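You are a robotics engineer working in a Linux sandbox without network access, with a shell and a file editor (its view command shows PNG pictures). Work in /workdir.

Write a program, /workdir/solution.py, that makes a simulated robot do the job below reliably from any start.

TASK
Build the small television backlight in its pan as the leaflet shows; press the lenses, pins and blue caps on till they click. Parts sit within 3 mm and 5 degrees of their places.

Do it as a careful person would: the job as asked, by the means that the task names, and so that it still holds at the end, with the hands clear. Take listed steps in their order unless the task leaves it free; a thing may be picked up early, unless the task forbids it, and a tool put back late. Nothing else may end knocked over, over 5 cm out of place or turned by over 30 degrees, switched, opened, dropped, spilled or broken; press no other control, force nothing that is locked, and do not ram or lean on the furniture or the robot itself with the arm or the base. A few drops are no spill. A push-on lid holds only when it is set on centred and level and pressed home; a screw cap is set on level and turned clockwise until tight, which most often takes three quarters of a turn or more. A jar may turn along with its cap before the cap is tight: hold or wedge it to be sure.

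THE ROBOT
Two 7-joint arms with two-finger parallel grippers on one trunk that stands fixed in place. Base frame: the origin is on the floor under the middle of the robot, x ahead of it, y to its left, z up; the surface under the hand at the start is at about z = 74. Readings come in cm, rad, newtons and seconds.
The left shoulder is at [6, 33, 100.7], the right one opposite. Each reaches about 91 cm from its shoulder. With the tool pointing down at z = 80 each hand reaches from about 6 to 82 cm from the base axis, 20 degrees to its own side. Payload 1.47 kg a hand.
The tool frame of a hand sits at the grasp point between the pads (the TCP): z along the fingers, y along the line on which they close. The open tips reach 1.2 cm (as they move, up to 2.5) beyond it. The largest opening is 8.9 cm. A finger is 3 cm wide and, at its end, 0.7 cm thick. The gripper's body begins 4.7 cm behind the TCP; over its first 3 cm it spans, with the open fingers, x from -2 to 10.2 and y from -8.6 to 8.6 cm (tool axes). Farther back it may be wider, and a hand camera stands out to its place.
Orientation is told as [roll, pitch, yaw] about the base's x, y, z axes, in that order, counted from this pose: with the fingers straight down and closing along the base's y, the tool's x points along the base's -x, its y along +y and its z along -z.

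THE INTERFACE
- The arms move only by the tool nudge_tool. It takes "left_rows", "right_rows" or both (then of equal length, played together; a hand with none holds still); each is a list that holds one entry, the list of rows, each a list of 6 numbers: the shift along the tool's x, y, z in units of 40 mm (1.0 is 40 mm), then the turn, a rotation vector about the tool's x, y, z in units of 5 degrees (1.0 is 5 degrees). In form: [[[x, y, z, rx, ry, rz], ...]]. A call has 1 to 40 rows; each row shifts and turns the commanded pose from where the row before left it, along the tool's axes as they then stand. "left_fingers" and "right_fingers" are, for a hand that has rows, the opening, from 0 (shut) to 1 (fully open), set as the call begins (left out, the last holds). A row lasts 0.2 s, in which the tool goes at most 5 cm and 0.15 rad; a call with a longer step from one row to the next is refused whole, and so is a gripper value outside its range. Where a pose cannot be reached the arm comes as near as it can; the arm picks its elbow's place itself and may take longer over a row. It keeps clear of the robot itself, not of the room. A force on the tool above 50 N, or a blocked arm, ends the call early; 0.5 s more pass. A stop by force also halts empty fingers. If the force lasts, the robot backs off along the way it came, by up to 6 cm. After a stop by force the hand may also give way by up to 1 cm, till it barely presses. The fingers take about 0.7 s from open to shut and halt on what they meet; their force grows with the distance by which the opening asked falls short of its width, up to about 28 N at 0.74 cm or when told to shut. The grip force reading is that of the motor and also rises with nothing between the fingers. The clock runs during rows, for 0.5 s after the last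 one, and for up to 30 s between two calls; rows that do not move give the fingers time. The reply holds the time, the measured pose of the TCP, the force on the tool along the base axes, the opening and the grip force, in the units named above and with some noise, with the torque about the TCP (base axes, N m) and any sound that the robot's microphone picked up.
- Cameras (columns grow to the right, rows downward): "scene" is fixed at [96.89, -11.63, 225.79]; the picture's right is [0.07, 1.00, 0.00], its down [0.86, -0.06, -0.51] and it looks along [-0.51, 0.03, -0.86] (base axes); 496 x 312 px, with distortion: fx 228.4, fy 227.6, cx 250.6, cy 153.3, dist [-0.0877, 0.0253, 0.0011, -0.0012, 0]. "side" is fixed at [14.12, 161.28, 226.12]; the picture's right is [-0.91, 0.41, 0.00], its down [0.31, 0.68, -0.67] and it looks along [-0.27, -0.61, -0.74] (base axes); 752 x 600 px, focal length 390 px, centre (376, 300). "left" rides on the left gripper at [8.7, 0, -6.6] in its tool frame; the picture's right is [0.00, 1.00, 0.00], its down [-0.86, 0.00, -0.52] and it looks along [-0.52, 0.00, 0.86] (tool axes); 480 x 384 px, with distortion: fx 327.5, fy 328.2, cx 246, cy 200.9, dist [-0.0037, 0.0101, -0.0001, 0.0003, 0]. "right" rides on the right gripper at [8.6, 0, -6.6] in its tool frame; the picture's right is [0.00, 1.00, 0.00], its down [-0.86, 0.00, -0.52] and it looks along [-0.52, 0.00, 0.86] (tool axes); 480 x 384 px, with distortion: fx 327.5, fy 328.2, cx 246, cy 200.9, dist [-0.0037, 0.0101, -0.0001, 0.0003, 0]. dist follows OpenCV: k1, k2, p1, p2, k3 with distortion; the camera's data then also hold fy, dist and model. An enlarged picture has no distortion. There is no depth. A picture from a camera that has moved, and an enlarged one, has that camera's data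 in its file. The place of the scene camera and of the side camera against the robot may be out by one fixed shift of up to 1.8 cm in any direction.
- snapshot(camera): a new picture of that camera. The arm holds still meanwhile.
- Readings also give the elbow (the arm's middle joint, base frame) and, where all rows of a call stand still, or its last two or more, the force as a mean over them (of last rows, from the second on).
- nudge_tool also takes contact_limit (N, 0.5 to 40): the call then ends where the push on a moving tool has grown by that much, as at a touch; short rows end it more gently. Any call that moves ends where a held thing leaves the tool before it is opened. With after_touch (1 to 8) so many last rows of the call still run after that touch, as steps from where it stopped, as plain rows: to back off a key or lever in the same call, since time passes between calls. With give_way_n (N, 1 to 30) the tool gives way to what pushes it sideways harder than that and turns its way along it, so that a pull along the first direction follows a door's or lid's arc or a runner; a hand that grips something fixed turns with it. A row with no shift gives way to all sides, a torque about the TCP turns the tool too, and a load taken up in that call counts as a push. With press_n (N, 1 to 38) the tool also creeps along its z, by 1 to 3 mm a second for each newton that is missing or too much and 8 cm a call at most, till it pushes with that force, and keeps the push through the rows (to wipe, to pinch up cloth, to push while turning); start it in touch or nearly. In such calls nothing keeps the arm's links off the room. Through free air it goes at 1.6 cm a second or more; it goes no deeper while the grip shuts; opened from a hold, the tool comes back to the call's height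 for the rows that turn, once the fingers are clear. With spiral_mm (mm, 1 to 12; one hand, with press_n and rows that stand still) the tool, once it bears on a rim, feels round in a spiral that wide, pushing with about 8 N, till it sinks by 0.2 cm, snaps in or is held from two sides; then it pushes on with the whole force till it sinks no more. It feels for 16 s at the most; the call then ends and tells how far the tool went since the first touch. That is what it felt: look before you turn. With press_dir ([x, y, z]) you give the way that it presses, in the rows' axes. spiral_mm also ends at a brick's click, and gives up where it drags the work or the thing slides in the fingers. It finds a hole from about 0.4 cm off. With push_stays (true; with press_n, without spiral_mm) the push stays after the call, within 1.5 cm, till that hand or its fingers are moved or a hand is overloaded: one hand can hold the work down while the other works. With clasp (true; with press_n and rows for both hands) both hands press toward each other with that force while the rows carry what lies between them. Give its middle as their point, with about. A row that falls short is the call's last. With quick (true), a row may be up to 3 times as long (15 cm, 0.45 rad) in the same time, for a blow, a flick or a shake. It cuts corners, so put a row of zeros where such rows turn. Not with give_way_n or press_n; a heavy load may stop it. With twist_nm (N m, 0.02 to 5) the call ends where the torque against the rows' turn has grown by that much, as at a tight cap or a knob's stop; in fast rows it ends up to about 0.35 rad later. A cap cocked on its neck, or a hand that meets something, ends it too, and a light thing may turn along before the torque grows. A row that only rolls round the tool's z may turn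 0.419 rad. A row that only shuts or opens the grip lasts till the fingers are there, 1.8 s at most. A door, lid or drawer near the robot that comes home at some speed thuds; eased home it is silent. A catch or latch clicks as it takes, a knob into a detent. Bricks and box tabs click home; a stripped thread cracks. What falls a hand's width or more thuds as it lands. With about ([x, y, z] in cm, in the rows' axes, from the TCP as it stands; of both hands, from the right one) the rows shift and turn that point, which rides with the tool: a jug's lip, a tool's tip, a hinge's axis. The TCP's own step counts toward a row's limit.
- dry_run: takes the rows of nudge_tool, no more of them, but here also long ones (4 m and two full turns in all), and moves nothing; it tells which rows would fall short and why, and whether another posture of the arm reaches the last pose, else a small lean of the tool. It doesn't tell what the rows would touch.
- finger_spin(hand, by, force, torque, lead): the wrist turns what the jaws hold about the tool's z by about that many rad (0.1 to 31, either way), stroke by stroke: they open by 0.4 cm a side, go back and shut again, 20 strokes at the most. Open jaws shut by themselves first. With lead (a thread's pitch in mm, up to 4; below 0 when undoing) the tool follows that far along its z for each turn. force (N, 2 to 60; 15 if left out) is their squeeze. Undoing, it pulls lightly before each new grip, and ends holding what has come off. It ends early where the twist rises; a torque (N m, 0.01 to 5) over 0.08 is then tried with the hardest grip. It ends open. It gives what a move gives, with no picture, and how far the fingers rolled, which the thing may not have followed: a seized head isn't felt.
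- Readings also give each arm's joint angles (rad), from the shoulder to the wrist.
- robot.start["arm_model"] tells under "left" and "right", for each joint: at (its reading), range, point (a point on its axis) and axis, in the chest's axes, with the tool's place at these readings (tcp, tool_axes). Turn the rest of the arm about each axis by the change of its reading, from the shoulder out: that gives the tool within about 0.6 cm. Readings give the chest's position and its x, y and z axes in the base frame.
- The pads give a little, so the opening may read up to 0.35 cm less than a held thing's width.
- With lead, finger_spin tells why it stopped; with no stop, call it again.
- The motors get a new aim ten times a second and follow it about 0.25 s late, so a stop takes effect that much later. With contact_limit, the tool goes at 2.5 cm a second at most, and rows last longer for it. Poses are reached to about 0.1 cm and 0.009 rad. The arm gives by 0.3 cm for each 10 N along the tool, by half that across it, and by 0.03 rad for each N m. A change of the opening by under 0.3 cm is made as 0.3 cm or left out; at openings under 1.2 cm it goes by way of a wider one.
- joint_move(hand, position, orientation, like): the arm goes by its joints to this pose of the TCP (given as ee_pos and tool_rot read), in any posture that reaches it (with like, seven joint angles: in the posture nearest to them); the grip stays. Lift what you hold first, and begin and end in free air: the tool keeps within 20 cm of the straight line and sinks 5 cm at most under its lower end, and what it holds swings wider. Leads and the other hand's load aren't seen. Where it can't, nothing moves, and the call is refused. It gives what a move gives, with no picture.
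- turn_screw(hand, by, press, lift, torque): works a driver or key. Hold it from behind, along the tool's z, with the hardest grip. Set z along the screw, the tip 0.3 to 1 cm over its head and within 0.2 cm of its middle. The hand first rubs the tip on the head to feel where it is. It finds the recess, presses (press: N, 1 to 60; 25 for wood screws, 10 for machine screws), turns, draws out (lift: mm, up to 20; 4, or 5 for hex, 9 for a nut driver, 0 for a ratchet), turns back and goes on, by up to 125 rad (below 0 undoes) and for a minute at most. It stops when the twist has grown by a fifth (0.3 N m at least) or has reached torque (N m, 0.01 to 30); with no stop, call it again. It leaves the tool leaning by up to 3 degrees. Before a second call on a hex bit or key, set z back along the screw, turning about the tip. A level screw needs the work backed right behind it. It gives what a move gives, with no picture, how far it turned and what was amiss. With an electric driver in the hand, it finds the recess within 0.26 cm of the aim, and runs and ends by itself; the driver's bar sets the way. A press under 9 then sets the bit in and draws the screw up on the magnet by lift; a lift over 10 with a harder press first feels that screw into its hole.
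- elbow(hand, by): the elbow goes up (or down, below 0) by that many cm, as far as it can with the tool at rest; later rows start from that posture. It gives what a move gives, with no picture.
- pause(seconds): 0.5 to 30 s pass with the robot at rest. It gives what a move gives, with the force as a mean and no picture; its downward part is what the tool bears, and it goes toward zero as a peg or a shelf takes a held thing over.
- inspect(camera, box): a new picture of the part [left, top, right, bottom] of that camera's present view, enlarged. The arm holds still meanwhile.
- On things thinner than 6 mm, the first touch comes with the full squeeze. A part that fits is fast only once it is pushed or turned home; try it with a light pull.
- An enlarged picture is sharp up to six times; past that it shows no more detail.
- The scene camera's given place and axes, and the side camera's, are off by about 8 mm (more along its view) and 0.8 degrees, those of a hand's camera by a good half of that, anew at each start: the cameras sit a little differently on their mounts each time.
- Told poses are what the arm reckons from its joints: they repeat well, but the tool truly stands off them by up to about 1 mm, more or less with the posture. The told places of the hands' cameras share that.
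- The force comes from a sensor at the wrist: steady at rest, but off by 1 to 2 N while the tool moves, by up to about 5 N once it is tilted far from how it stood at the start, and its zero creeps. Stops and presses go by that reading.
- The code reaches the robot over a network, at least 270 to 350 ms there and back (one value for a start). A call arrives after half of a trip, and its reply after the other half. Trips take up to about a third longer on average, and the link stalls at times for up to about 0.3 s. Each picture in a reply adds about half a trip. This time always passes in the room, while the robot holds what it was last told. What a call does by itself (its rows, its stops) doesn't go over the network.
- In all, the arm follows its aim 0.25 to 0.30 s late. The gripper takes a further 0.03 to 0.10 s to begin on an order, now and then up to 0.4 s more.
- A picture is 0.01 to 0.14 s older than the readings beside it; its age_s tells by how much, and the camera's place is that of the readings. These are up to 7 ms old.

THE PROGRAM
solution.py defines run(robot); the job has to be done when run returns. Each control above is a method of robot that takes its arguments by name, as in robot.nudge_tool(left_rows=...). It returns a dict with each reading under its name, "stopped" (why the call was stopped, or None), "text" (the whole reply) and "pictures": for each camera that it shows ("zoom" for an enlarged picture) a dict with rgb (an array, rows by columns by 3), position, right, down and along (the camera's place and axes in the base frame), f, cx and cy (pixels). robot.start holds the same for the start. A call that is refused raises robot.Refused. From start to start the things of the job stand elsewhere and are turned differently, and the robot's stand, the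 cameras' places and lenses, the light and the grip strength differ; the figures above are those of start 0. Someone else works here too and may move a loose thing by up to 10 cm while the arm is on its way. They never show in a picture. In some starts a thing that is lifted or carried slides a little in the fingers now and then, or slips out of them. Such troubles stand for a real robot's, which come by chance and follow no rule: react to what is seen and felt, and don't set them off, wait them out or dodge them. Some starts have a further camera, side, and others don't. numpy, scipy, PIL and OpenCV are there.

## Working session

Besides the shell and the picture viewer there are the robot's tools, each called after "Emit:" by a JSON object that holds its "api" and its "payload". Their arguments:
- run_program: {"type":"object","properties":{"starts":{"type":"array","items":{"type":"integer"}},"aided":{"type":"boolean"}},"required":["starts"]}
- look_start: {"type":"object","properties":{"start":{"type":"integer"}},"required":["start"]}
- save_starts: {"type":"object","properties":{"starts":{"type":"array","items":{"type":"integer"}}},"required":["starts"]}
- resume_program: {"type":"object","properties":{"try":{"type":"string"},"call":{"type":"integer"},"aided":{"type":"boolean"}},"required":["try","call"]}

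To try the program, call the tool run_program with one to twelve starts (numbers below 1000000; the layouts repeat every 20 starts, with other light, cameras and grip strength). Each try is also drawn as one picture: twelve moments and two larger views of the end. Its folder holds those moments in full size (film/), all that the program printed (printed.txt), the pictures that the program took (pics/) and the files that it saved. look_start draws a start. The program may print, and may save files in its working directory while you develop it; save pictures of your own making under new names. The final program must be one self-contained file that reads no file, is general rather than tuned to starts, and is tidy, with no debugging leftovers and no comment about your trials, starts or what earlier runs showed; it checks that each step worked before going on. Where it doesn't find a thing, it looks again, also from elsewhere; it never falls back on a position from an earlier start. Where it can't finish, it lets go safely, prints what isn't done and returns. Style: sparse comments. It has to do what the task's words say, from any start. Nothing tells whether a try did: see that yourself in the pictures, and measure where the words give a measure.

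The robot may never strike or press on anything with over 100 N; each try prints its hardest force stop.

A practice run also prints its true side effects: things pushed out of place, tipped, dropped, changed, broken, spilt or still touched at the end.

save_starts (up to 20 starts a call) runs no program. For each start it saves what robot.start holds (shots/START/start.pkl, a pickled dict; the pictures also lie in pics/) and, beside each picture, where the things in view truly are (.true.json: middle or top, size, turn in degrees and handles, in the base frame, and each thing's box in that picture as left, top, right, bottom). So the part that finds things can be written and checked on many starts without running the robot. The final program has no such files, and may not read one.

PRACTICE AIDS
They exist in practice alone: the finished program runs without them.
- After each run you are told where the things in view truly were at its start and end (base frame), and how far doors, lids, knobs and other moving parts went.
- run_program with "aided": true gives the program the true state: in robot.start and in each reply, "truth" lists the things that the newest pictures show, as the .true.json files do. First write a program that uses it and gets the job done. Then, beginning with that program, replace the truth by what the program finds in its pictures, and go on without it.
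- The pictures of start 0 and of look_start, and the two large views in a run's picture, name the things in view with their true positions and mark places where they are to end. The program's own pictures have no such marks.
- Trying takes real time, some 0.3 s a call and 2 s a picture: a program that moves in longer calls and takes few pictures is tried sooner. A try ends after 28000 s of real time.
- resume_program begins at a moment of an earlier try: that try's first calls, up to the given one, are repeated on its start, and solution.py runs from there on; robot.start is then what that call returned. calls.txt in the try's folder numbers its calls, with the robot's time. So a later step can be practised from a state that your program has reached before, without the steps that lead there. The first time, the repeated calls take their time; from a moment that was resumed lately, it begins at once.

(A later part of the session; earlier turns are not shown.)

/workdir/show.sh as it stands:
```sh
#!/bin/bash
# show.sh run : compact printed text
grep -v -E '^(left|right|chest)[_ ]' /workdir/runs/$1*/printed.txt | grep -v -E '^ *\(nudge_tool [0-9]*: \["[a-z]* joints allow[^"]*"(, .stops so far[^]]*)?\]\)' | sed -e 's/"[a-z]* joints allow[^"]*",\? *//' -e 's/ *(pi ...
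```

```bash
cd /workdir; cat src/42_measure.py src/44_job.py dev/p_dev.py
```

```text
def has_hole(views, pose):
    """Whether the end of a cap that shows best is its open one, and which end that is (0 or 1)."""
    ends = [(view, end) for view in views for end in (0, 1)]
    view, end = max(ends, key=lambda e: (2 * e[1] - 1) * pose.axis @ unit(e[0].pose.p - pose.p))
    inner, outer = [tint([view], pose(ring(0, 0, 1.19 * end, r)[:, :3]), vec(0.2, 0.4, 0.4)) for r in (0.17, 0.52)]
    return np.nanmedian(outer) - np.nanmean(inner) > 0.15, end


def remeasure(thing, heights):
    """The thing's pose in its close views, or None if it isn't where it was."""
    kind, views, pose = thing.kind, thing.views, thing.pose
    if kind.round:
        base = float(np.median(heights.at(pose(kind.solid[::9]))))
        if kind is LENS and angle(pose.axis, UP) < 10 and len(views) == 1:
            base = float(heights.at(pose.p))
            found = fit(views, kind.shape, Pose(flat(pose.p) + base * UP), (0.3, 0.3, 0.02, 0, 0, 0), (0.5, 0.2, 0.1))
            return found if found.score > 0.3 and overlap(views, kind, found) > 0.5 else None
        found = fit_round(views, kind, thing.middle, base, pose)
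        lean = min(RESTS[kind], key=lambda rest: abs(rest[0] - angle(found.axis, UP)))[0]
        rested = resting(kind, rot_z(heading(found.axis)) @ rot_y(lean), found(kind.middle), base)
        rested = fit(views, kind.shape, rested, (0.1, 0.1, 0.04, 0, 0, 5), (0.2, 0.1), 120)
        rested.score = np.sqrt(rested.score * overlap(views, kind, rested))
        print("      round", round(found.score, 2), round(angle(found.axis, UP)), round(rested.score, 2), found(kind.middle), rested(kind.middle))  # DEV
        found = rested if rested.score > found.score - 0.04 else found
        if found.score < 0.5:
            return None
        if kind is CAP:
            hole, end = has_hole(views, found)
            if hole == bool(end):
                return found @ Pose(1.19 * UP, rot_x(180))
        return found
    if kind is STRIP:
        starts = [pose] + [Pose(pose.p + dz * UP, aim_strip(pose) @ rot_x(roll)) for dz in (-0.6, 0, 0.6) for roll in (-25, 0, 25)]
        found = max((fit(views, kind.shape, start, (0.3, 0.3, 0.3, 7, 7, 2), (0.6, 0.3, 0.15, 0.08), 300) for start in starts),
                    key=lambda f: f.score)
        print("      strip", round(found.score, 2), lit(views, found), found.p, angle(found.axis, UP))  # DEV
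        return found if found.score > 0.55 - 0.15 * lit(views, found) else None
    found = fit(views, kind.shape, pose, (0.5, 0.5, 0.1, 0.5, 0.5, 2), (1.0, 0.4, 0.15, 0.1))
    print("      large", round(found.score, 2), found.p, angle(found.axis, UP))  # DEV
    return found if found.score > 0.45 else None


def aim_strip(pose):
    """The strip's axes without its roll about its length."""
    along = pose.R[:, 0]
    return rot_z(heading(along)) @ rot_y(angle(along, UP) - 90)


def landmarks(bench):
    """The edges by which the pan is placed, as far as it is built."""
    fitted = lambda kind: [t for t in bench.all(kind) if t.seat is not None]
    if fitted(FRAME):
        return Shape(moved(FRAME.shape.rows, fitted(FRAME)[0].seat))
    if fitted(DIFFUSER):
        return Shape(loop(oblong(11.27, 7.27), RIM), moved(DIFFUSER.shape.rows, fitted(DIFFUSER)[0].seat))
    if fitted(REFLECTOR):
        return Shape(loop(oblong(11.27, 7.27), RIM), *[ring(u, v, SOCKET, 0.21, -1, 16) for u, v in SOCKETS])
    covered = [t.seat.p[0] for t in fitted(STRIP)]
    return Shape(RIM_EDGES, BED_EDGES[[all(abs(u - c) > 1.2 for c in covered) for u in BED_EDGES[:, 0]]])


def moved(rows, pose):
    return np.c_[pose(rows[:, :3]), rows[:, 3:6] @ pose.R.T, rows[:, 6], rows[:, 7:] @ pose.R.T]


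def measure_hold(view, kind, hold):
    """How the part sits in the hand: as it was taken, unless another pose suits the view clearly better."""
    wide = {LENS: (0.3, 0.04, 0.05, 0, 0, 0), STRIP: (0.4, 0.15, 0.4, 4, 8, 3)}.get(kind, (0.3, 0.04, 0.3, 1, 10, 1) if kind.round else (0.4, 0.3, 0.3, 3, 3, 2))
    held = Shape(kind.shape.edges((view.tool @ hold).inv()(view.pose.p))) if kind is LENS else kind.shape
    loose = fit([view], held, hold, wide, (0.7, 0.35, 0.15, 0.07), axes=view.tool)
    level = Pose(view.tool.p)
    start = level.inv() @ view.tool @ hold
    firm = fit([view], held, start, (0.1, 0.1, 0.0 if kind.round else 0.03, 0, 0, 0 if kind.round else 1), (0.3, 0.15, 0.07), axes=level)
    print("      hold firm %.2f" % firm.score, firm.p - start.p, round(wrap(firm.yaw - start.yaw), 2), "loose %.2f" % loose.score, view.tool.R @ (loose.p - hold.p), np.degrees(rotvec_of(loose.R @ hold.R.T)))  # DEV
    return loose if loose.score > firm.score + 0.09 else view.tool.inv() @ level @ firm


def measure_pan(views, bench):
    return fit(views, landmarks(bench), bench.pan.pose, (0.3, 0.3, 0.05, 0.1, 0.1, 1.0), (0.9, 0.4, 0.2, 0.1))


def measure_seat(view, bench, kind, seat):
    """The seat as placed by what lies right at it."""
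    if kind is LENS:
        strip = min((t.seat for t in bench.all(STRIP)), key=lambda s: norm(s.p - (bench.pan.pose.inv() @ seat).p))
        marks = moved(STRIP.shape.rows, seat.inv() @ bench.pan.pose @ strip)
        marks = np.vstack([marks[np.abs(marks[:, 1]) < 3], ring(0, 0, 0.1, 0.245, 0, 30)])
    elif kind is PIN:
        marks = ring(0, 0, 0, 0.21, -1, 24)
    else:
        return seat
    found = fit([view], Shape(marks), seat, (0.08, 0.08, 0, 0, 0, 0), (0.25, 0.1))
    print("      seat %.2f" % found.score, found.p - seat.p)  # DEV
    return found if found.score > 0.4 else seat
HOVER = 3.5
OFFSET = vec(0, 0, 0)  # DEV
STEPS = (STRIP, LENS, REFLECTOR, PIN, DIFFUSER, FRAME, CAP)


class Job(Crew):
    def free_seats(self, kind):
        taken = [t.seat.p for t in self.bench.all(kind) if t.seat is not None]
        return [seat for seat in SEATS[kind][0] if all(norm(flat(seat.p - p)) > 1 for p in taken)]

    def install(self, kind):
        """Fits all the parts of a kind; returns whether they are in."""
        bench, last = self.bench, None
        for _ in range(5 + 5 * COUNTS[kind]):
            if not self.free_seats(kind):
                break
            if not bench.loose(kind):
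                self.search(kind, last)
                if not bench.loose(kind):
                    break
            thing = min(bench.loose(kind), key=lambda t: t.tries - 0.5 * t.pose.p[2] + 0.002 * norm(t.pose.p - bench.pan.pose.p))
            try:
                self.deliver(self.pick(thing), thing)
            except Setback as setback:
                print(f"{kind.name}: {setback}")
                thing.tries += 1
                last = thing.middle
            self.checkpoint()  # DEV
        return not self.free_seats(kind)

    def examine(self, arm, thing, hover, width):
        """Looks at the thing on the way to the hover pose and from it."""
        kind, poses = thing.kind, [hover]
        if not thing.views and kind in (STRIP, PIN, CAP) or kind is LENS and thing.tries:
            aside = unit(flat(hover.R[:, 1])) * np.sign(hover.R[:, 1] @ (arm.shoulder - hover.p))
            poses.insert(0, hover.shifted(5.5 * aside + 2 * UP))
        for pose in poses:
            self.travel(arm, pose, width)
            thing.views = thing.views[-2:] + [arm.picture(thing.pose(kind.hull), 1.3)]
        found = remeasure(thing, self.bench.heights(thing))
        if found is None:
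            self.bench.things.remove(thing)
            raise Setback("it isn't where it was seen")
        thing.pose = found

    def pick(self, thing):
        """Looks closely at the thing and takes it; returns the arm that has it."""
        seats = self.free_seats(thing.kind)
        plan, thing.views = plan_pick(self.arms, self.bench, thing, seats), []
        for _ in range(4):
            if plan:
                arm, tool, width = plan[1], thing.pose @ plan[2].pose, plan[2].wide
            else:
                arm, width = self.nearest(thing.middle), 4.0
                tool = by_corner(thing.middle + 2 * UP, aim(arm.bearing(thing.middle), 40), 40, width)
            self.examine(arm, thing, tool.shifted(HOVER * UP), width)
            plan = plan_pick(self.arms, self.bench, thing, seats, (arm, tool))
            if not plan:
                raise Setback("there is no room for the fingers")
            step = tool.inv() @ thing.pose @ plan[2].pose
            if plan[1] is arm and norm(step.p) < 3.2 and norm(rotvec_of(step.R)) < 0.45:
                break
        _, arm, grasp = plan
        tool = thing.pose @ grasp.pose
        print("   pick", thing.kind.name, arm.side, grasp.use, round(plan[0], 1), tool.p, attitude(tool.R))  # DEV
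        self.travel(arm, tool.shifted(HOVER * UP), grasp.wide)
        tips = vec(0, 0, 2.5)
        above = tool.shifted(0.7 * UP)
        if not arm.lower(HOVER - 0.7, 0.5, 4.0):
            arm.settle(above, tips[None], 0.12)
            arm.lower(arm.at(tips)[2] - tool(tips)[2], 0.09, 2.0)
        short = arm.at(tips)[2] - tool(tips)[2]
        thing.missed.append(tool)
        if short < grasp.give + 0.25:
            arm.grip(0)
        print("      short %.2f width %.2f" % (short, arm.width), arm.force, arm.joints)  # DEV
        if abs(arm.width - grasp.width) > 0.45 + 0.5 * (grasp.use == "shift") * (arm.width > grasp.width) or arm.asked:
            arm.grip(grasp.wide)
            arm.move(arm.goal.shifted(HOVER * UP), step=1.0)
            raise Setback("the fingers didn't close on it")
        arm.take(thing, arm.at.inv() @ thing.pose, grasp)
        arm.move(arm.goal.shifted(2.0 * UP), step=0.5)
        return arm

    def deliver(self, arm, thing):
        """Fits what the arm holds, or sets it down where it can be taken better."""
        kind, bench = thing.kind, self.bench
        self.feel(arm)
        for _ in range(3 * (arm.grasp.use != "turn")):
            choice = plan_seat(arm, bench.heights(thing), bench.pan.pose, kind, arm.hold, arm.width, self.free_seats(kind))
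            if not choice:
                break
            target = self.sight(arm, *choice[1:])
            if target is None:
                continue
            if self.push_home(arm, target):
                return self.leave(arm, thing, choice[1] @ lying(0, 0, 0, choice[2]))
            arm.move(arm.goal.shifted(2.0 * UP), step=0.5)
            self.feel(arm)
        self.set_down(arm, thing)

    def feel(self, arm):
        arm.check_load()
        kind = arm.load.kind
        arm.hold = measure_hold(arm.picture((arm.at @ arm.hold)(kind.hull), 1.0), kind, arm.hold)

    def sight(self, arm, seat, yaw):
        """Looks at the held part beside its seat; returns the pose in which it is to end."""
        kind, bench = arm.load.kind, self.bench
        target = bench.pan.pose @ seat @ lying(0, 0, 0, yaw)
        tool = target @ arm.hold.inv()
        back = unit(flat(tool.R[:, 1]) if kind in (STRIP, FRAME) else -flat(tool.R[:, 0]))
        back *= np.sign(back @ (arm.shoulder - tool.p)) if kind in (STRIP, FRAME) else 1
        self.travel(arm, tool.shifted((SEATS[kind][1] + 2.2) * UP + 2.0 * back))
        held = (arm.at @ arm.hold)(kind.hull)
        view = arm.picture(np.vstack([held, target(kind.hull)]), 6.0 if kind.round else 3.5)
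        close = arm.picture(np.vstack([held, target(kind.hull)]), 0.8) if kind.round else view
        arm.hold = measure_hold(close, kind, arm.hold)
        if kind is not FRAME:
            for v in (view, close):
                v.cover((arm.at @ arm.hold)(kind.hull))
        pan = measure_pan([view], bench)
        print("      pan %.2f" % pan.score, pan.p - bench.pan.pose.p, round(pan.yaw - bench.pan.pose.yaw, 2), round(angle(pan.axis, UP), 2))  # DEV
        if pan.score < 0.66:
            self.find_pan(arm)
            return None
        bench.move_pan(pan)
        target = measure_seat(close, bench, kind, pan @ seat) @ lying(0, 0, 0, yaw)
        bench.move_pan(lying(*pan.p[:2], bench.table, pan.yaw))
        now = arm.goal.R @ arm.hold.R
        return Pose(target.p, upright(now[:, 2]).T @ now if kind.round else rot_z(target.yaw))

    def find_pan(self, arm):
        bench = self.bench
        built = Kind(PAN.name, landmarks(bench), [PAN.hull], RIM)
        views = []
        for distance, aside in ((28, 0), (34, 7)):
            self.travel(arm, arm.facing(bench.pan.pose.p + aside * EY, 0, 28, distance, -8))
            views.append(arm.picture())
            if arm.load:
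                views[-1].cover((arm.at @ arm.hold)(arm.load.kind.hull))
        for pose in find_large(views, built, bench.table):
            print("      pan found %.2f" % pose.score, pose.p - bench.pan.pose.p, pose.yaw)  # DEV
            bench.move_pan(lying(*pose.p[:2], bench.table, bench.pan.pose.yaw + wrap(pose.yaw - bench.pan.pose.yaw, 180)))

    def push_home(self, arm, target):
        """Lowers the held part onto its seat; returns whether it got there."""
        kind = arm.load.kind
        entry, drop = SEATS[kind][1:3]
        above = target.shifted((entry + 0.3) * UP + OFFSET) @ arm.hold.inv()
        arm.move(above.shifted(1.0 * UP), above, step=1.0)
        arm.settle(above, arm.hold(kind.hull), 0.06 if kind.round else 0.09)
        print("      aim", attitude(above.R).round(), arm.at(arm.hold.p) - above(arm.hold.p), np.degrees(rotvec_of(arm.at.R @ above.R.T)))  # DEV
        height = lambda: arm.at(arm.hold.p)[2] - target.p[2]
        arm.clicked = False
        if kind.round:
            arm.lower(height() + 0.2, 0.1, 3.0)
            print("      down", round(height(), 2), arm.force)  # DEV
            for options in ({}, {"spiral_mm": 3.5}):
                if not arm.clicked:
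                    arm.press(30, 5, **options)
                    print("      press", round(height(), 2), arm.force, arm.clicked, arm.at(arm.hold.p) - target.p)  # DEV
                    arm.press(1.5, 4)
                    print("      relax", round(height(), 2), arm.force)  # DEV
            return arm.clicked
        if kind is not REFLECTOR:
            arm.lower(0.85, 0.04, 5.0, 0.1)
            print("      sway", round(height(), 2), arm.force)  # DEV
        arm.lower(height() + 0.2, 0.12, 4.0)
        print("      down", round(height(), 2), arm.force)  # DEV
        return height() < drop + 0.2

    def leave(self, arm, thing, seat):
        """Lets the part go and checks that it sits in its seat."""
        kind, bench = thing.kind, self.bench
        arm.release(SEATS[kind][3])
        arm.move(arm.goal.shifted(HOVER * UP), step=1.0)
        thing.pose = bench.pan.pose @ seat
        views = [arm.picture(thing.pose(kind.hull), 2.5)]
        if kind in (REFLECTOR, DIFFUSER, FRAME):
            self.travel(arm, arm.facing(thing.pose.p, 0, 28, 26, -3))
            views.append(arm.picture())
        if not kind.round:
            found = fit(views, kind.shape, thing.pose, (0.3, 0.3, 0.4, 3, 3, 1.5), (0.8, 0.4, 0.2, 0.1))
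            for view in views if kind is not FRAME else ():
                view.cover(found(kind.hull))
            pan = measure_pan(views, bench)
            misses = (pan.inv() @ found)(kind.hull[::2]) - seat(kind.hull[::2])
            print("      seated %.2f pan %.2f" % (found.score, pan.score), pan.p - bench.pan.pose.p, misses.round(2).tolist())  # DEV
        thing.seat = seat

    def set_down(self, arm, thing):
        kind, bench = thing.kind, self.bench
        tool = plan_rest(arm, self.nearest(bench.pan.pose.p), bench, thing)
        print("   set down", tool.p, attitude(tool.R), angle((tool @ arm.hold).axis, UP))  # DEV
        self.travel(arm, tool.shifted(2.0 * UP))
        arm.lower(1.5, 0.4, 4.0) or arm.lower(1.0, 0.06, 1.5)
        print("      down", arm.at.p - tool.p, arm.force, arm.joints)  # DEV
        thing.pose, thing.missed = arm.at @ arm.hold, []
        arm.release(1.0)
        arm.move(arm.goal.shifted(HOVER * UP), step=0.7)


def run(robot):
    job = Job(robot)
    job.survey()
    for kind in STEPS:
        job.install(kind)
    job.park()
import pickle, os, time, traceback
np.set_printoptions(precision=2, suppress=True, linewidth=200)
PATIENCE, MINUTES = 4, 28
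KINDS = {k.name: k for k in list(COUNTS) + [BLOCK]}


class Proxy:
    def __init__(self, robot):
        self._r, self.n, self.start, self.Refused, self.k, self.cams = robot, 0, robot.start, robot.Refused, 0, []

    def __getattr__(self, name):
        def call(**kw):
            self.n += 1
            self.t0 = self.__dict__.get("t0", time.time())
            if time.time() - self.t0 > 60 * MINUTES or self.n > self.__dict__.get("n0", 0) + 800:
                raise SystemError("dev time cap")
            r = getattr(self._r, name)(**kw)
            if name in ("snapshot", "inspect"):
                self.k += 1
                print(f"         (pic {self.k} call {self.n})")
            else:
                more = [l for l in r["text"].splitlines() if not l.startswith(("left_", "right_", "chest ", "time:", "stops so far")) and "joints allow" not in l and "changed by as much" not in l and l.strip()]
                if more:
                    print(f"         ({name} {self.n}: {more})"[:400])
            return r
        return call


P2 = lambda p: None if p is None else (p.p, p.R)
Q2 = lambda t: None if t is None else Pose(*t)


def checkpoint(self):
    b = self.bench
    if any(a.load for a in self.arms):
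        return
    state = dict(n=self.robot.n, things=[(t.kind.name, P2(t.pose), P2(t.seat), t.tries, [P2(m) for m in t.missed]) for t in b.things],
                 maps=(b.table, b.bare, b.trodden, b.ground.astype(np.float16)), busy=self.busy and self.busy.side, start=self.start0,
                 arms=[(P2(a.fix), P2(a.goal), P2(a.at), a.width, a.asked, a.joints) for a in self.arms])
    import gzip
    pickle.dump(state, gzip.open(f"state_{self.robot.n}.pkl", "wb", 1))
    self.idle = getattr(self, "idle", 0) + 1 if getattr(self, "done", -1) == sum(t.seat is not None for t in b.things) else 0
    self.done = sum(t.seat is not None for t in b.things)
    if self.idle >= PATIENCE:
        raise SystemError("dev abort")
    print(f"## checkpoint {self.robot.n} t {max(a.reply.get('time', 0) for a in self.arms):.0f} done {self.done}")


Job.checkpoint = checkpoint
_picture = Arm.picture


def picture(self, *a, **k):
    v = _picture(self, *a, **k)
    self.robot.cams.append((self.robot.k, self.side, P2(v.pose), P2(v.tool), v.f, v.c, v.dist, self.width))
    pickle.dump(self.robot.cams, open("cams.pkl", "wb"))
    return v


Arm.picture = picture


def restore(robot, path):
    import gzip
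    s = pickle.load(gzip.open(path, "rb"))
    robot.start, robot.n, robot.n0 = s["start"], s["n"], s["n"]
    job = Job(robot)
    b = job.bench
    b.table, b.bare, b.trodden, ground = s["maps"]
    b.level[:] = b.table
    b.ground = np.where(ground > b.table + 0.2, ground, b.table).astype(np.float32)
    for name, pose, seat, tries, missed in s["things"]:
        t = Thing(KINDS[name], Q2(pose))
        t.seat, t.tries, t.missed = Q2(seat), tries, [Q2(m) for m in missed]
        b.things.append(t)
    for a, (fix, goal, at, a.width, a.asked, a.joints) in zip(job.arms, s["arms"]):
        a.fix, a.goal, a.at, a.calibrated = Q2(fix), Q2(goal), Q2(at), True
        if a.side == s["busy"]:
            job.busy = a
    job.start0 = s["start"]
    return job


def run(robot):
    robot = Proxy(robot)
    if RESUME:
        job = restore(robot, RESUME)
    else:
        job = Job(robot)
        job.start0 = {k: v for k, v in robot.start.items() if k != "truth"}
        job.start0["pictures"] = {k: robot.start["pictures"][k] for k in ("left", "right")}
        job.survey()
        print([(t.kind.name, t.pose.p.round(1).tolist()) for t in job.bench.things if t.kind in (STRIP, PIN, CAP)], {k.name: job.bench.missing(k) for k in COUNTS if job.bench.missing(k)})
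        job.checkpoint()
    try:
        for kind in STEPS:
            if kind.name in ONLY or not ONLY:
                if not job.install(kind):
                    break
        job.park()
    except SystemError as e:
        print(e)
    except Exception:
        print(traceback.format_exc())
    print("\n" * 3 + " " * 2600 + "END", {k.name: len(job.free_seats(k)) for k in STEPS if job.free_seats(k)})
```

```bash
cd /workdir; ls runs | tail -20; W=170 ./show.sh 019_start41 | head -230
```

```text
012_start37
012_start38
012_start39
013_start14
014_start14
015_start41
016_start41
017_start21
017_start28
018_start28
019_start41
019_start45
019_start46
019_start52
019_start55
019_start57
020_start25
020_start32
020_start35
020_start37
#1 #2 #3 #4 #5 #6 #7 #8 #9 #10 #11 #12 #13 #14 #15 #16 #17 #18 #19 #20 #21 #22 #23 #24 #25 #26 #27 [('strip', [49.6, -19.4, 75.6]), ('strip', [61.1, 8.9, 75.3]), ('strip'
## checkpoint 59 t 113 done 0
#28 #29 strip .91 2 [ 49.53 -19.41 75.47] .12
 pick strip right fit 1.2 [ 49.03 -20.18 78.21] [56.98 24.88 -.03]
 short -.01 width 1.80 [.6 .4 .1] [-.04 .21 .33 2.49 1.06 .24 -1.73]
#30 hold firm .88 [ .04 -.07 .03] .65 loose .88 [ .04 -.07 .05] [ 1.11 .3 -.19]
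#31 hold firm .68 [-.02 -.02 -.01] -.24 loose .69 [-.03 -. -.11] [ 1.67 -1.87 .86]
 pan .91 [-.12 -.04 -.02] -.01 .46
 aim [-1. 25. -.] [ .07 -. .03] [-.14 -.11 -.15]
 sway .09 [-2.6 . .5]
 down .05 [-.3 -.1 -.2]
#32 seated .73 pan .87 [ .01 -. .02] [[-.02, .03, -.04], [-.02, .03, -.03], [-.02, .03, -.46], [-.02, .03, -.44]]
## checkpoint 78 t 158 done 1
#33 #34 strip .81 2 [61.03 9.08 75.23] 14.91
 pick strip right fit 1.2 [59.65 7.32 78.55] [63.06 11.47 -6.63]
 short -.05 width 1.80 [.1 .2 .3] [ .79 .76 -.17 1.57 .17 .6 -.54]
#35 hold firm .76 [-.02 -.05 . ] .26 loose .76 [-.02 -.05 .01] [ .48 .06 -.05]
#36 hold firm .70 [ . -.01 . ] -.01 loose .71 [ .01 -. -.03] [-.2 -.7 -.11]
 pan .90 [ . -. .01] .0 .14
 aim [-1. 25. .] [ .06 .04 -.11] [-.05 .09 .01]
 sway .38 [-3.6 -.8 2.9]
 down .37 [-3.1 -.6 1.9]
#37 hold firm .70 [ . -. .] .04 loose .71 [ .01 -.01 -.02] [-1.13 -.4 -.59]
#38 hold firm .68 [-. . .] -.04 loose .69 [-. .01 -.08] [ .27 -1.09 .13]
 pan .89 [ .04 .02 -. ] -.07 .17
 aim [-1. 25. .] [ .01 . -.07] [-.21 -.25 .12]
 sway .36 [-1.1 .8 2.1]
 down .03 [.7 1.2 .9]
#39 seated .63 pan .96 [ . -.05 .02] [[-.08, .0, -.57], [-.07, -.01, -.37], [-.07, -.01, -.02], [-.06, -.02, .17]]
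## checkpoint 106 t 207 done 2
#40 #41 strip .78 2 [72.33 14.97 74.82] 10.24
 pick strip right fit 1.6 [71.2 12.94 77.24] [51.29 33.34 6.82]
 short -.05 width 1.80 [1.1 .6 .7] [ .44 1.16 .23 1.03 .27 .49 -.65]
#42 hold firm .64 [-.02 -.05 -. ] .7 loose .64 [-.03 -.05 .04] [2.28 .63 .29]
#43 hold firm .71 [-.03 -.03 .01] -.56 loose .80 [-.02 -.04 -.13] [-1.13 -2.55 .14]
 pan .93 [-.01 -.04 .06] .0 .07
 aim [-1. 25. .] [ .06 .01 -.06] [ .06 -.26 -.02]
 sway .4 [-2.8 -.1 1.6]
 down .41 [-.6 .1 .8]
#44 hold firm .69 [ .01 -.01 -.02] -.21 loose .73 [ .01 .01 -.12] [ .3 -1.43 .16]
#45 hold firm .79 [-.01 .01 -. ] .18 loose .81 [-. .01 -.09] [-.27 -1.41 -.32]
 pan .93 [ . -.01 .04] -.01 .05
 aim [-1. 25. .] [-.04 -.03 .05] [ .16 -.26 .01]
 sway .29 [ .2 -.2 .4]
 down .01 [ .3 -.2 .4]
#46 seated .63 pan .95 [ . -. .03] [[.01, -.0, -.39], [.01, .0, -.33], [.05, -.01, .01], [.05, -.0, .07]]
## checkpoint 139 t 263 done 3
#47 pick lens right fit 2.4 [48.77 15.64 78.48] [48. 25. .]
 short .13 width 1.75 [.6 .1 .4] [ .96 .63 -.1 1.89 .19 .19 -.12]
#48 hold firm .95 [-.09 -.02 . ] .0 loose .95 [-.1 -.03 -.02] [. . .]
#49 #50 hold firm .84 [ . -. .] .0 loose .84 [-.01 -. -.03] [. . .]
 pan .82 [ . -. -.03] -.03 .1
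 seat .74 [.01 .06 . ]
 aim [ 5. 25. .] [ .01 .04 -.06] [-.19 -.25 -.21]
 down .28 [.4 . 1. ]
 (nudge_tool 157: ['heard: snap'])
 press -.11 [ 2.1 .3 22.3] True [ .01 . -.11]
 relax -.4 [ 2.1 -.1 3.3]
#51 ## checkpoint 161 t 300 done 4
#52 pick lens right fit 2.4 [53.79 11.64 78.52] [48. 25. .]
 short -.01 width 1.75 [.7 .2 .3] [ .78 .65 -.02 1.86 .21 .2 -.26]
#53 hold firm .96 [-.01 -.1 . ] .0 loose .95 [-.02 -.11 -.04] [. . .]
#54 #55 hold firm .97 [-. -. .] .0 loose .97 [-. -. .01] [. . .]
 pan .93 [-.02 . -. ] .06 .09
 seat .72 [ .02 -.04 . ]
 aim [17. 25. .] [ .01 -.05 -.06] [ . -. -.16]
 down .29 [. .1 1.2]
 (nudge_tool 177: ['heard: snap'])
 press -.17 [ 1.4 1.9 22.9] True [ .06 .01 -.17]
 relax -.17 [1.9 1. 3.7]
#56 ## checkpoint 181 t 334 done 5
#57 pick lens right fit 2.5 [48.85 11.58 78.53] [24. 25. .]
 short .02 width 1.75 [.5 .4 .4] [ 1.22 .61 -.4 2. .07 .2 .45]
#58 hold firm .95 [-.12 -. . ] .0 loose .96 [-.14 -.01 -.04] [. . .]
#59 #60 hold firm .74 [. . .] .0 loose .74 [-.02 -. -.04] [. . .]
 pan .80 [ .03 .05 -. ] .04 .08
 seat .76 [ .02 -.05 . ]
 aim [17. 25. .] [ .01 -.02 -.04] [-.03 .11 .19]
 down .27 [.5 .1 1. ]
 (nudge_tool 200: ['heard: snap'])
 press .07 [-1.4 -.1 25.2] True [ .01 -.01 .07]
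 relax .08 [-1.1 -.2 6.7]
#61 ## checkpoint 204 t 373 done 6
#62 pick lens right fit 2.4 [53.76 19.62 78.42] [48. 25. .]
 short .11 width 1.75 [.5 .1 .6] [ .91 .8 -.08 1.59 .13 .31 -.09]
#63 hold firm .96 [-.01 -.06 . ] .0 loose .97 [ . -.06 .02] [. . .]
#64 #65 hold firm .73 [-. -. .] .0 loose .73 [ . -. .01] [. . .]
 pan .83 [ .02 -.02 -.05] .04 .07
 seat .78 [-.09 -.06 . ]
 aim [ 6. 25. -.] [ .04 -.01 -.01] [ .27 -.15 .29]
 down .26 [-.3 . 1.1]
 (nudge_tool 224: ['heard: snap'])
 press -.15 [ 3.2 1.3 21.1] True [ .03 . -.15]
 relax -.16 [.9 .8 5.2]
#66 ## checkpoint 228 t 409 done 7
#67 pick lens right fit 2.5 [53.77 15.65 78.47] [48. 25. .]
 short -.02 width 1.75 [.8 .3 .5] [ .8 .72 . 1.74 .09 .24 -.12]
#68 hold firm .96 [-.1 -.04 . ] .0 loose .96 [-.1 -.05 -.02] [. . .]
#69 #70 hold firm .94 [ .02 -.01 . ] .0 loose .95 [ .02 -.01 -.01] [. . .]
 pan .94 [-.05 .02 .03] -.01 .23
 seat .73 [ .03 -.03 . ]
 aim [29. 25. .] [-.03 -.04 -.07] [ . -. .02]
 down .3 [.5 . .9]
 (nudge_tool 247: ['heard: snap'])
 press .02 [-.4 .2 26. ] True [ .02 -.01 .02]
 relax .03 [ .4 -.3 4. ]
#71 ## checkpoint 251 t 446 done 8
#72 pick lens right fit 2.4 [48.76 19.62 78.42] [48. 25. .]
 short .07 width 1.75 [.7 .3 .3] [ .93 .71 -.04 1.76 . .24 .07]
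#73 hold firm .95 [-.04 -.06 . ] .0 loose .95 [-.03 -.05 .03] [. . .]
#74 #75 hold firm .94 [-.01 -. . ] .0 loose .96 [.02 .01 .08] [. . .]
 pan .92 [-.01 -.02 .06] -.02 .17
 seat .71 [-.03 .02 . ]
 aim [29. 25. .] [ .02 -.01 -.04] [-.01 -.2 -.08]
 down .15 [.5 .2 .8]
 (nudge_tool 267: ['heard: snap'])
 press -.26 [ 1.7 .5 24.2] True [ .04 -.03 -.26]
 relax -.26 [ 1. -.2 4.1]
#76 ## checkpoint 271 t 481 done 9
#77 large .91 [69.17 13.04 74.01] .22
 pick reflector left fit 3.7 [63.03 6.54 77.42] [-1.15 .13 25.82]
 short -.03 width .07 [ .6 -.3 -.3] [-2.26 -1.04 2.62 1.15 .06 1.24 .49]
#78 hold firm .31 [-.17 -.11 .1 ] -.38 loose .90 [-.2 -.02 .16] [ 1.62 -.16 -.05]
#79 hold firm .52 [-.01 .08 .01] .56 loose .88 [ .1 .13 -.29] [-.45 -2.22 .03]
 pan .89 [ .03 -.11 .04] -.06 .02
 aim [-92. 3. 25.] [-.03 .04 -.02] [-.16 .13 .01]
 down 1.16 [.1 . .8]
#80 #81 seated .74 pan .76 [ .08 -.09 .13] [[.01, -.01, -.07], [.0, -.01, .08], [.01, .0, -.07], [.0, .0, .09]]
## checkpoint 292 t 523 done 10
#82 #83 round .75 106 .75 [59.3 21.47 74.57] [59.3 21.47 74.57]
 pick pin left turn 10.8 [58.61 20.34 76.7 ] [-121.34 -. . ]
 short .02 width .85 [-.2 -.2 -.5] [-2.45 -.59 2.65 1.93 .4 .72 -2.15]
#84 hold firm .63 [.18 .19 . ] .0 loose .68 [.08 .07 .14] [ .21 -.43 -.72]
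 set down [ 57.56 -31.55 77.23] [-45. 66. -.] 39.77
 down [-.05 .06 -.23] [-.1 -.3 -.4] [-1.8 -1.49 2.31 .8 2.77 .07 -1.84]
## checkpoint 309 t 557 done 10
#85 #86 round .56 38 .56 [ 58.47 -32.43 74.91] [ 58.47 -32.44 74.91]
 pick pin right fit 2.7 [ 59.45 -33.57 77.01] [-48.99 -7. -. ]
 short .04 width .85 [ .1 -.3 . ] [-.37 .57 .36 1.89 -.15 .8 .92]
#87 hold firm .70 [-.03 .06 . ] .0 loose .72 [-.09 .1 -.05] [-1.04 -.23 -.65]
#88 #89 hold firm .72 [-.01 . . ] .0 loose .76 [-.06 -.06 -.25] [-.69 -.62 -.44]
 pan .85 [-.01 .15 .05] .02 .1
 seat .78 [.02 .02 . ]
 aim [41. 32. .] [ .03 .01 -.02] [.16 .14 .05]
 down .26 [.9 .1 1. ]
 (nudge_tool 329: ['heard: snap'])
 press -.13 [ 1.4 -.8 24.1] True [-.03 -.03 -.13]
 relax -.12 [ .8 -.4 3.8]
#90 ## checkpoint 333 t 602 done 11
#91 #92 #93 (nudge_tool 342: ['left hand out of reach, approached as far as the arm can: row 5 (row 5: the arm is stretched; short by .8 cm and .0 rad)'])
#94 #95 #96 #97 #98 #99 #100 #101 #102 round .73 107 .73 [59.99 -.97 74.52] [59.98 -.97 74.52]
 pick pin left turn 12.5 [58.67 -1.16 76.65] [-172.01 -. . ]
 short .05 width .85 [-.2 -.1 -.4] [ 3.06 -1.07 -2.18 1.45 -.93 1.12 -1.94]
#103 hold firm .64 [.29 .06 . ] .0 loose .71 [ .01 -. .22] [-.26 .82 .96]
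 set down [ 57.54 -31.59 77.23] [-45. 66. -.] 40.00
 (nudge_tool 372: ['left hand out of reach, approached as far as the arm can: row 5 (row 5: joint 1 at its end (1 is at the shoulder); short by .3 cm and .01 rad)'])
 (nudge_tool 373: ['left hand out of reach, approached as far as the arm can: row 2 (row 2: joint 1 at its end (1 is at the shoulder); short by 1.9 cm and .0 rad)'])
 (nudge_tool 376: ['left hand out of reach, approached as far as the arm can: row 1 (row 1: joint 1 at its end (1 is at the shoulder); short by 1.2 cm and .08 rad)'])
pin: the arm can't get there
#104 #105 round .01 102 .01 [59.58 -.7 74.51] [59.48 -.73 74.53]
pin: it isn't where it was seen
#106 #107 #108 #109 #110 round .71 0 .38 [54.38 -4.09 75.11] [54.27 -3.94 74.88]
#111 round .66 1 .37 [54.38 -4.02 75.02] [54.32 -3.99 74.94]
 pick pin right fit 2.0 [54.39 -3.89 77.6 ] [84. 25. .]
 short .02 width .85 [.8 . .2] [-.7 1.24 1.27 1.98 -1.2 .76 -.37]
#112 hold firm .53 [.04 .02 . ] .0 loose .63 [ .03 -.06 -.27] [.91 3.77 .39]
#113 #114 hold firm .72 [-. . .] .0 loose .73 [.06 .02 .21] [ .68 -3.88 .29]
 pan .76 [.02 .03 .08] -.11 .04
 seat .87 [ .04 -.05 . ]
 aim [19. 21. -2.] [-.03 .02 -.03] [-.14 .03 .09]
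 down .11 [ .4 -.3 -.1]
 press -.08 [ .3 -2.1 27.2] False [ .02 .05 -.08]
 relax -.06 [.9 .7 3.5]
 (nudge_tool 413: ['the right tool went since the first touch: [-.41, -.12, -.38]', 'heard: snap', 'stopped in row 5 (right hand): it sank and bears again, or is held fro
 press -.42 [.3 . .2] True [-.32 -.09 -.42]
 relax -.42 [ .1 -.2 2.3]
#115 #116 large .75 [ 73.25 -48.81 75.56] 1.79
 pick diffuser right fit 1.6 [ 71.65 -35.83 77.91] [96.96 1.75 -.38]
 short -.02 width 2.40 [-.1 -.1 -.3] [-.69 1.24 1.15 1.26 -1.08 1.28 -1.27]
#117 hold firm .53 [ .06 -.04 .03] .21 loose .81 [-.25 .15 .58] [ .16 -2.46 .97]
#118 hold firm .26 [-.1 . -.04] 1.03 loose .80 [-.15 .04 -1.22] [ .4 5.61 -.49]
 pan .65 [-.05 -.18 .01] -.06 .01
#119 #120 pan found .80 [ .01 -.03 .06] 89.33
#121 hold firm .42 [-. .01 -.1 ] .06 loose .81 [-.03 -.02 -.74] [-.1 3.37 -.13]
 pan .64 [-.05 -.12 .01] .02 .02
#122 #123 pan found .81 [.01 .02 .05] 89.34
#124 hold firm .82 [-.01 .01 -.01] .07 loose .84 [-.03 -.03 -.11] [-.14 .6 -.22]
 pan .69 [-.1 -.1 -.03] .03 .02
 aim [-90. -7. -.] [-.02 -.03 .03] [-.07 .16 -.15]
 sway 1.5 [ .7 1. -.8]
 down .15 [-.4 .2 . ]
#125 #126 seated .79 pan .89 [ .1 -. .01] [[-.02, .01, .44], [-.01, .01, .47], [-.02, -.01, -.03], [-.01, -.01, -.0]]
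#127 #128 #129 #130 #131 #132 #133 #134 #135 #136 #137 large .78 [ 54.74 -47.7 73.98] .58
 pick frame right fit .5 [ 61.31 -48.16 76.76] [-94.22 .52 .28]
 short .01 width 1.60 [ .3 -.2 .7] [-1.05 .92 .96 1.74 -.91 .99 1.92]
#138 hold firm .80 [-.04 -. -.06] -.08 loose .80 [-.05 . -.08] [-.9 .52 .09]
#139 hold firm .88 [-. -. -.05] -.04 loose .89 [ .01 . -.06] [-.74 .62 .04]
 pan .58 [-.09 .2 .13] -.24 .12
#140 #141 pan found .73 [.08 .04 .23] 89.06
#142 hold firm .85 [-. -. -.02] -.05 loose .86 [ .01 . -.05] [-.55 .65 .05]
 pan .57 [-.08 -.12 -.02] .78 .04
#143 #144 pan found .71 [-.04 . .23] 89.05
#145 hold firm .87 [ . -. -.02] -.01 loose .88 [ .01 . -.04] [-.42 .63 .01]
 pan .58 [-.06 .02 .04] .21 .06
#146 #147 pan found .72 [-. -. .23] 89.08
 set down [ 56.07 -33.32 82.01] [-15. 28. .] 27.83
 down [ .1 -.18 -.24] [-.2 -.6 -.7] [-1.36 .85 1.4 2.36 -1.7 .81 1.43]
#148 large .21 [ 56.11 -40.42 79.03] 27.36
frame: it isn't where it was seen
#149 #150 #151 #152 #153 #154 #155 #156 #157 #158 #159 #160 #161 #162 #163 #164 #165 #166 #167 #168 #169 #170 #171 #172 #173 #174 #175 #176 #177 #178 


 END {'frame': 1, 'cap': 4}
```

```bash
cd /workdir; cat dev/p_flat.py dev/rv.py dev/ed.py dev/data.py dev/t_bench.py dev/t_plan.py
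```

```text
np.set_printoptions(precision=2, suppress=True, linewidth=200)
def run(robot):
    job=Job(robot)
    for a in job.arms:
        a.unwind(Pose((52,50*a.sign,96),aim(0,15))); print(a.side,a.joints)
    def strips(T):
        T=T["things"] if isinstance(T,dict) else T
        return [t for t in T if "light strip" in t["name"] and t["centre"][2]<74.3]
    t=max(strips(robot.start["truth"]),key=lambda t:t["centre"][0]); home=lying(*t["centre"][:2],74,t["yaw"]+90)
    arm=job.nearest(home.p); P=home
    az=lambda P: arm.bearing(P.p)+wrap(P.yaw-arm.bearing(P.p),180)
    trials=[(tilt,pre,mode) for mode in ("direct","two","soft") for pre in (0.0,0.3) for tilt in (15,25,35,45)]
    rng=np.random.default_rng(int(t["centre"][0]*10)); res={}
    for k in rng.permutation(len(trials)):
        tilt,pre,mode=trials[k]
        def tool(P): return by_corner(lying(*P.p,az(P))((-1.0,0,0)),aim(az(P),tilt),tilt,1.8)
        arm.move(tool(P).shifted(4*UP),width=2.7)
        s=strips(robot.snapshot(camera=arm.side)["truth"])
        if not s: print("lost"); break
        t=min(s,key=lambda t:norm(vec(*t["centre"])-P.p)); P=lying(*t["centre"][:2],74,t["yaw"]+90); T=tool(P)
        arm.move(T.shifted(.6*UP),step=1.2); arm.settle(T.shifted(.6*UP),vec(0,0,2.5)[None],.12)
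        arm.lower(.9,.09,2.0); h=arm.at.p[2]-T.p[2]
        if pre: arm.play([arm.goal.shifted(-pre*(UP+.36*unit(flat(P.p-arm.shoulder))))])
        f=arm.force; roll=attitude(arm.at.R)[2]
        if mode=="two": arm.grip(1.7)
        arm.grip(1.35 if mode=="soft" else 0); w=arm.width; g=arm.reply[arm.side+"_grasp_force"]
        up=arm.goal.shifted(3*UP); arm.move(up,step=.7); arm.move(up.shifted(4*EY),up,step=3)
        ok=arm.width>1.6
        print(tilt,pre,mode,"h %.2f roll %.2f"%(h,roll),f,"w %.2f g %.1f -> %.2f"%(w,g,arm.width),"OK" if ok else "FAIL")
        if ok:
            arm.move(tool(home).shifted(3*UP),tool(home).shifted(.3*UP),step=1.5); P=home
        arm.grip(2.7); arm.move(arm.goal.shifted(3*UP),step=1.5)
    print(" "*2600)
# helpers to replay a run's pictures: V=load('015'); V[k] is the View of picture k
import sys,glob,pickle,json,gzip; sys.path.insert(0,'/workdir/dev')
from shapefit import *
def load(run):
    d=glob.glob(f'/workdir/runs/{run}*')[0]
    fs=[f for f in sorted(glob.glob(d+'/pics/*.png'),key=lambda f:int(f.split('/')[-1].split('_')[0])) if '/000_' not in f]
    class L(dict):
        def __missing__(s,k):
            _,side,pose,tool,f,c,dist,width=[c for c in cams if c[0]==k][0][:8]
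            R=pose[1]
            v=View(dict(rgb=cv2.imread(fs[k-1-skip])[...,::-1],f=f[0],fy=f[1],cx=c[0]+.5,cy=c[1]+.5,dist=dist,position=pose[0],right=R[:,0],down=R[:,1],along=R[:,2]))
            v.tool=Pose(*tool); v.width=width; v.side=side
            for low,high in hand_boxes(width)[:8]: v.cover(v.tool(box_points(low-.02,high+.02,9.0)))
            s[k]=v; return v
    cams=pickle.load(open(d+'/cams.pkl','rb')); skip=cams[-1][0]-len(fs)
    o=L(); o.dir=d; o.n=cams[-1][0]; return o
def sheet(run,ks,cols=3,scale=1.0,out='/workdir/out/m.png'):
    V=load(run); ims=[]
    for k in ks:
        im=cv2.resize(V[k].rgb,None,fx=scale,fy=scale,interpolation=cv2.INTER_AREA if scale<1 else cv2.INTER_CUBIC); cv2.putText(im,str(k),(4,16),0,.55,(255,0,0),2); ims.append(im)
    save(out,ims,cols)
if __name__=='__main__':
    a=sys.argv; ks=[]
    for t in a[4:]: ks+=list(range(int(t.split('-')[0]),int(t.split('-')[-1])+1))
    sheet(a[1],ks,int(a[2]),float(a[3]))
def sub(f,a,b):
    import glob
    f=glob.glob('/workdir/src/%s*.py'%f)[0] if f[0].isdigit() else '/workdir/'+f
    s=open(f).read(); assert s.count(a)==1,(f,s.count(a),a); open(f,'w').write(s.replace(a,b))
def cut(f,a,b,new):
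    """replaces from a up to (not including) b; b None = end of file"""
    import glob
    f=glob.glob('/workdir/src/%s*.py'%f)[0] if f[0].isdigit() else '/workdir/'+f
    s=open(f).read(); assert s.count(a)==1,(f,s.count(a),a); i=s.index(a); j=len(s) if b is None else s.index(b,i+1); open(f,'w').write(s[:i]+new+s[j:])
import pickle, glob, numpy as np
from PIL import Image
def load(start):
    d=glob.glob(f'/workdir/runs/01[012]_start{start}')[0]
    L=pickle.load(open(d+'/log.pkl','rb'))
    fs=[f for f in sorted(glob.glob(d+'/pics/*.png')) if '/000_' not in f]
    assert len(fs)==len(L['log']),(len(fs),len(L['log']))
    for e,f in zip(L['log'],fs):
        e['pic']['rgb']=np.array(Image.open(f).convert('RGB')); e['file']=f
    return L
def src(*names):
    g={}
    code=''.join(open(f).read()+'\n\n' for f in sorted(glob.glob('/workdir/src/*.py')) if not names or any(n in f for n in names))
    open('/tmp/all_src.py','w').write(code)
    exec(compile(code,'/tmp/all_src.py','exec'),g)
    return g
def survey(start,g):
    """calibrated survey views of a dataset start"""
    import os
    L=load(start); out=[]
    Pose,View,Rotation=g['Pose'],g['View'],g['Rotation']
    for h in('left','right'):
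        E=[e for e in L['log'] if e['h']==h and e['tag'] in('survey','pan')]
        V=[View(e['pic']) for e in E]
        M=[Pose(e['pos'],Rotation.from_euler('xyz',e['rot']).as_matrix()@np.diag([-1.,1,-1])).inv()@v.told for e,v in zip(E,V)]
        a=g['Arm'].__new__(g['Arm']); a.mount=Pose(np.median([m.p for m in M],0),Rotation.from_matrix([m.R for m in M]).mean().as_matrix()); a.width=8.88; a.fix=Pose()
        c=f'/tmp/fix_{start}_{h}.pkl'
        if os.path.exists(c):
            a.fix=Pose(*pickle.load(open(c,'rb')))
            for v in V: v.pose=v.told@a.fix; a.mask(v)
        else:
            assert a.calibrate(V[:4]),(start,h)
            for v in V: v.pose=v.told@a.fix; a.mask(v)
            pickle.dump((a.fix.p,a.fix.R),open(c,'wb'))
        for e,v in zip(E,V): v.tag=e['tag']; v.h=h; v.fix=a.fix
        out+=V
    return out,L['truth']
from shapefit import *
import time,sys
g=globals()
for s in map(int,sys.argv[1:]):
    V,T=survey(s,g); V=[v for v in V if v.tag=='survey']; t0=time.time()
    B=Bench(74.04); tm=[]
    for k in COUNTS:
        t0=time.time()
        if k is LENS: B.chart(V)
        B.find(V,k); tm.append(round(time.time()-t0,1))
    B.chart(V)
    print(s,tm,'missing',{k.name:B.missing(k) for k in COUNTS if B.missing(k)},[round(float(t.pose.score),2) for t in B.all(STRIP)],[round(float(t.pose.p[2]),2) for t in B.all(LENS)[:2]],flush=True)
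    pickle.dump(([(t.kind.name,t.pose.p,t.pose.R) for t in B.things],B.ground,B.bare,B.trodden),open(f'/tmp/bench{s}.pkl','wb'))
from shapefit import *
import time,sys
g=globals()
class R: pass
def mkarms(s):
    r=R(); r.start=pickle.load(open(f'/workdir/shots/{s%20}/start.pkl','rb')); return [Arm(r,'left'),Arm(r,'right')]
def mkbench(s):
    th,gr,bare,tr=pickle.load(open(f'/tmp/bench{s}.pkl','rb')); K={k.name:k for k in list(COUNTS)+[BLOCK]}
    B=Bench(74.04); B.things=[Thing(K[n],Pose(p,R_)) for n,p,R_ in th]; B.ground,B.bare,B.trodden=gr,bare,tr; return B
if __name__=='__main__':
  for s in map(int,sys.argv[1:]):
    A=mkarms(s); B=mkbench(s); t0=time.time(); print('==',s,end='')
    for kind in (STRIP,LENS,REFLECTOR,PIN,DIFFUSER,FRAME,CAP):
        seats=list(SEATS[kind][0]); out=''
        for t in sorted(B.loose(kind),key=lambda t:-t.pose.p[2]):
            P=plan_pick(A,B,t,seats)
            seat=seats[0]
            if P:
                c,arm,gr=P; at=attitude((t.pose@gr.pose).R)
                S=plan_seat(arm,B.heights(t),B.pan.pose,kind,gr.pose.inv(),gr.width,seats) if gr.use=='fit' else None
                if S: seat=S[1]
                if c>(5 if kind is not PIN else 11.5): out+=f' [{arm.side[0]} {c:.1f} {gr.use}{"" if S or gr.use!="fit" else "!"} @{t.pose.p[0]:.0f},{t.pose.p[1]:.0f} lean{angle(t.pose.axis,UP):.0f} az{at[0]:.0f} t{at[1]:.0f} r{at[2]:.0f}]'
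            else: out+=f' [NONE @{t.pose.p[0]:.0f},{t.pose.p[1]:.0f} lean{angle(t.pose.axis,UP):.0f} h{heading(t.pose.axis):.0f}]'
            seats.remove(seat); t.seat=seat; t.pose=B.pan.pose@seat
        if out: print('\n   ',kind.name,out,end='')
    print('  ',round(time.time()-t0,1),flush=True)
```

```bash
cd /workdir; python3 dev/rv.py 019_start41 3 1.0 116 118 126 137 139 140; grep -v -E "strip|lens|pin|cap|pan|frame|diffuser|reflector|board" alltruth.txt | cut -c1-170 | head -20
```

```text
== 0
== 1
== 2
== 3
== 4
== 5
== 6
== 7
== 8
== 9
== 10
== 11
== 12
== 13
== 14
== 15
== 16
== 17
== 18
== 19
```

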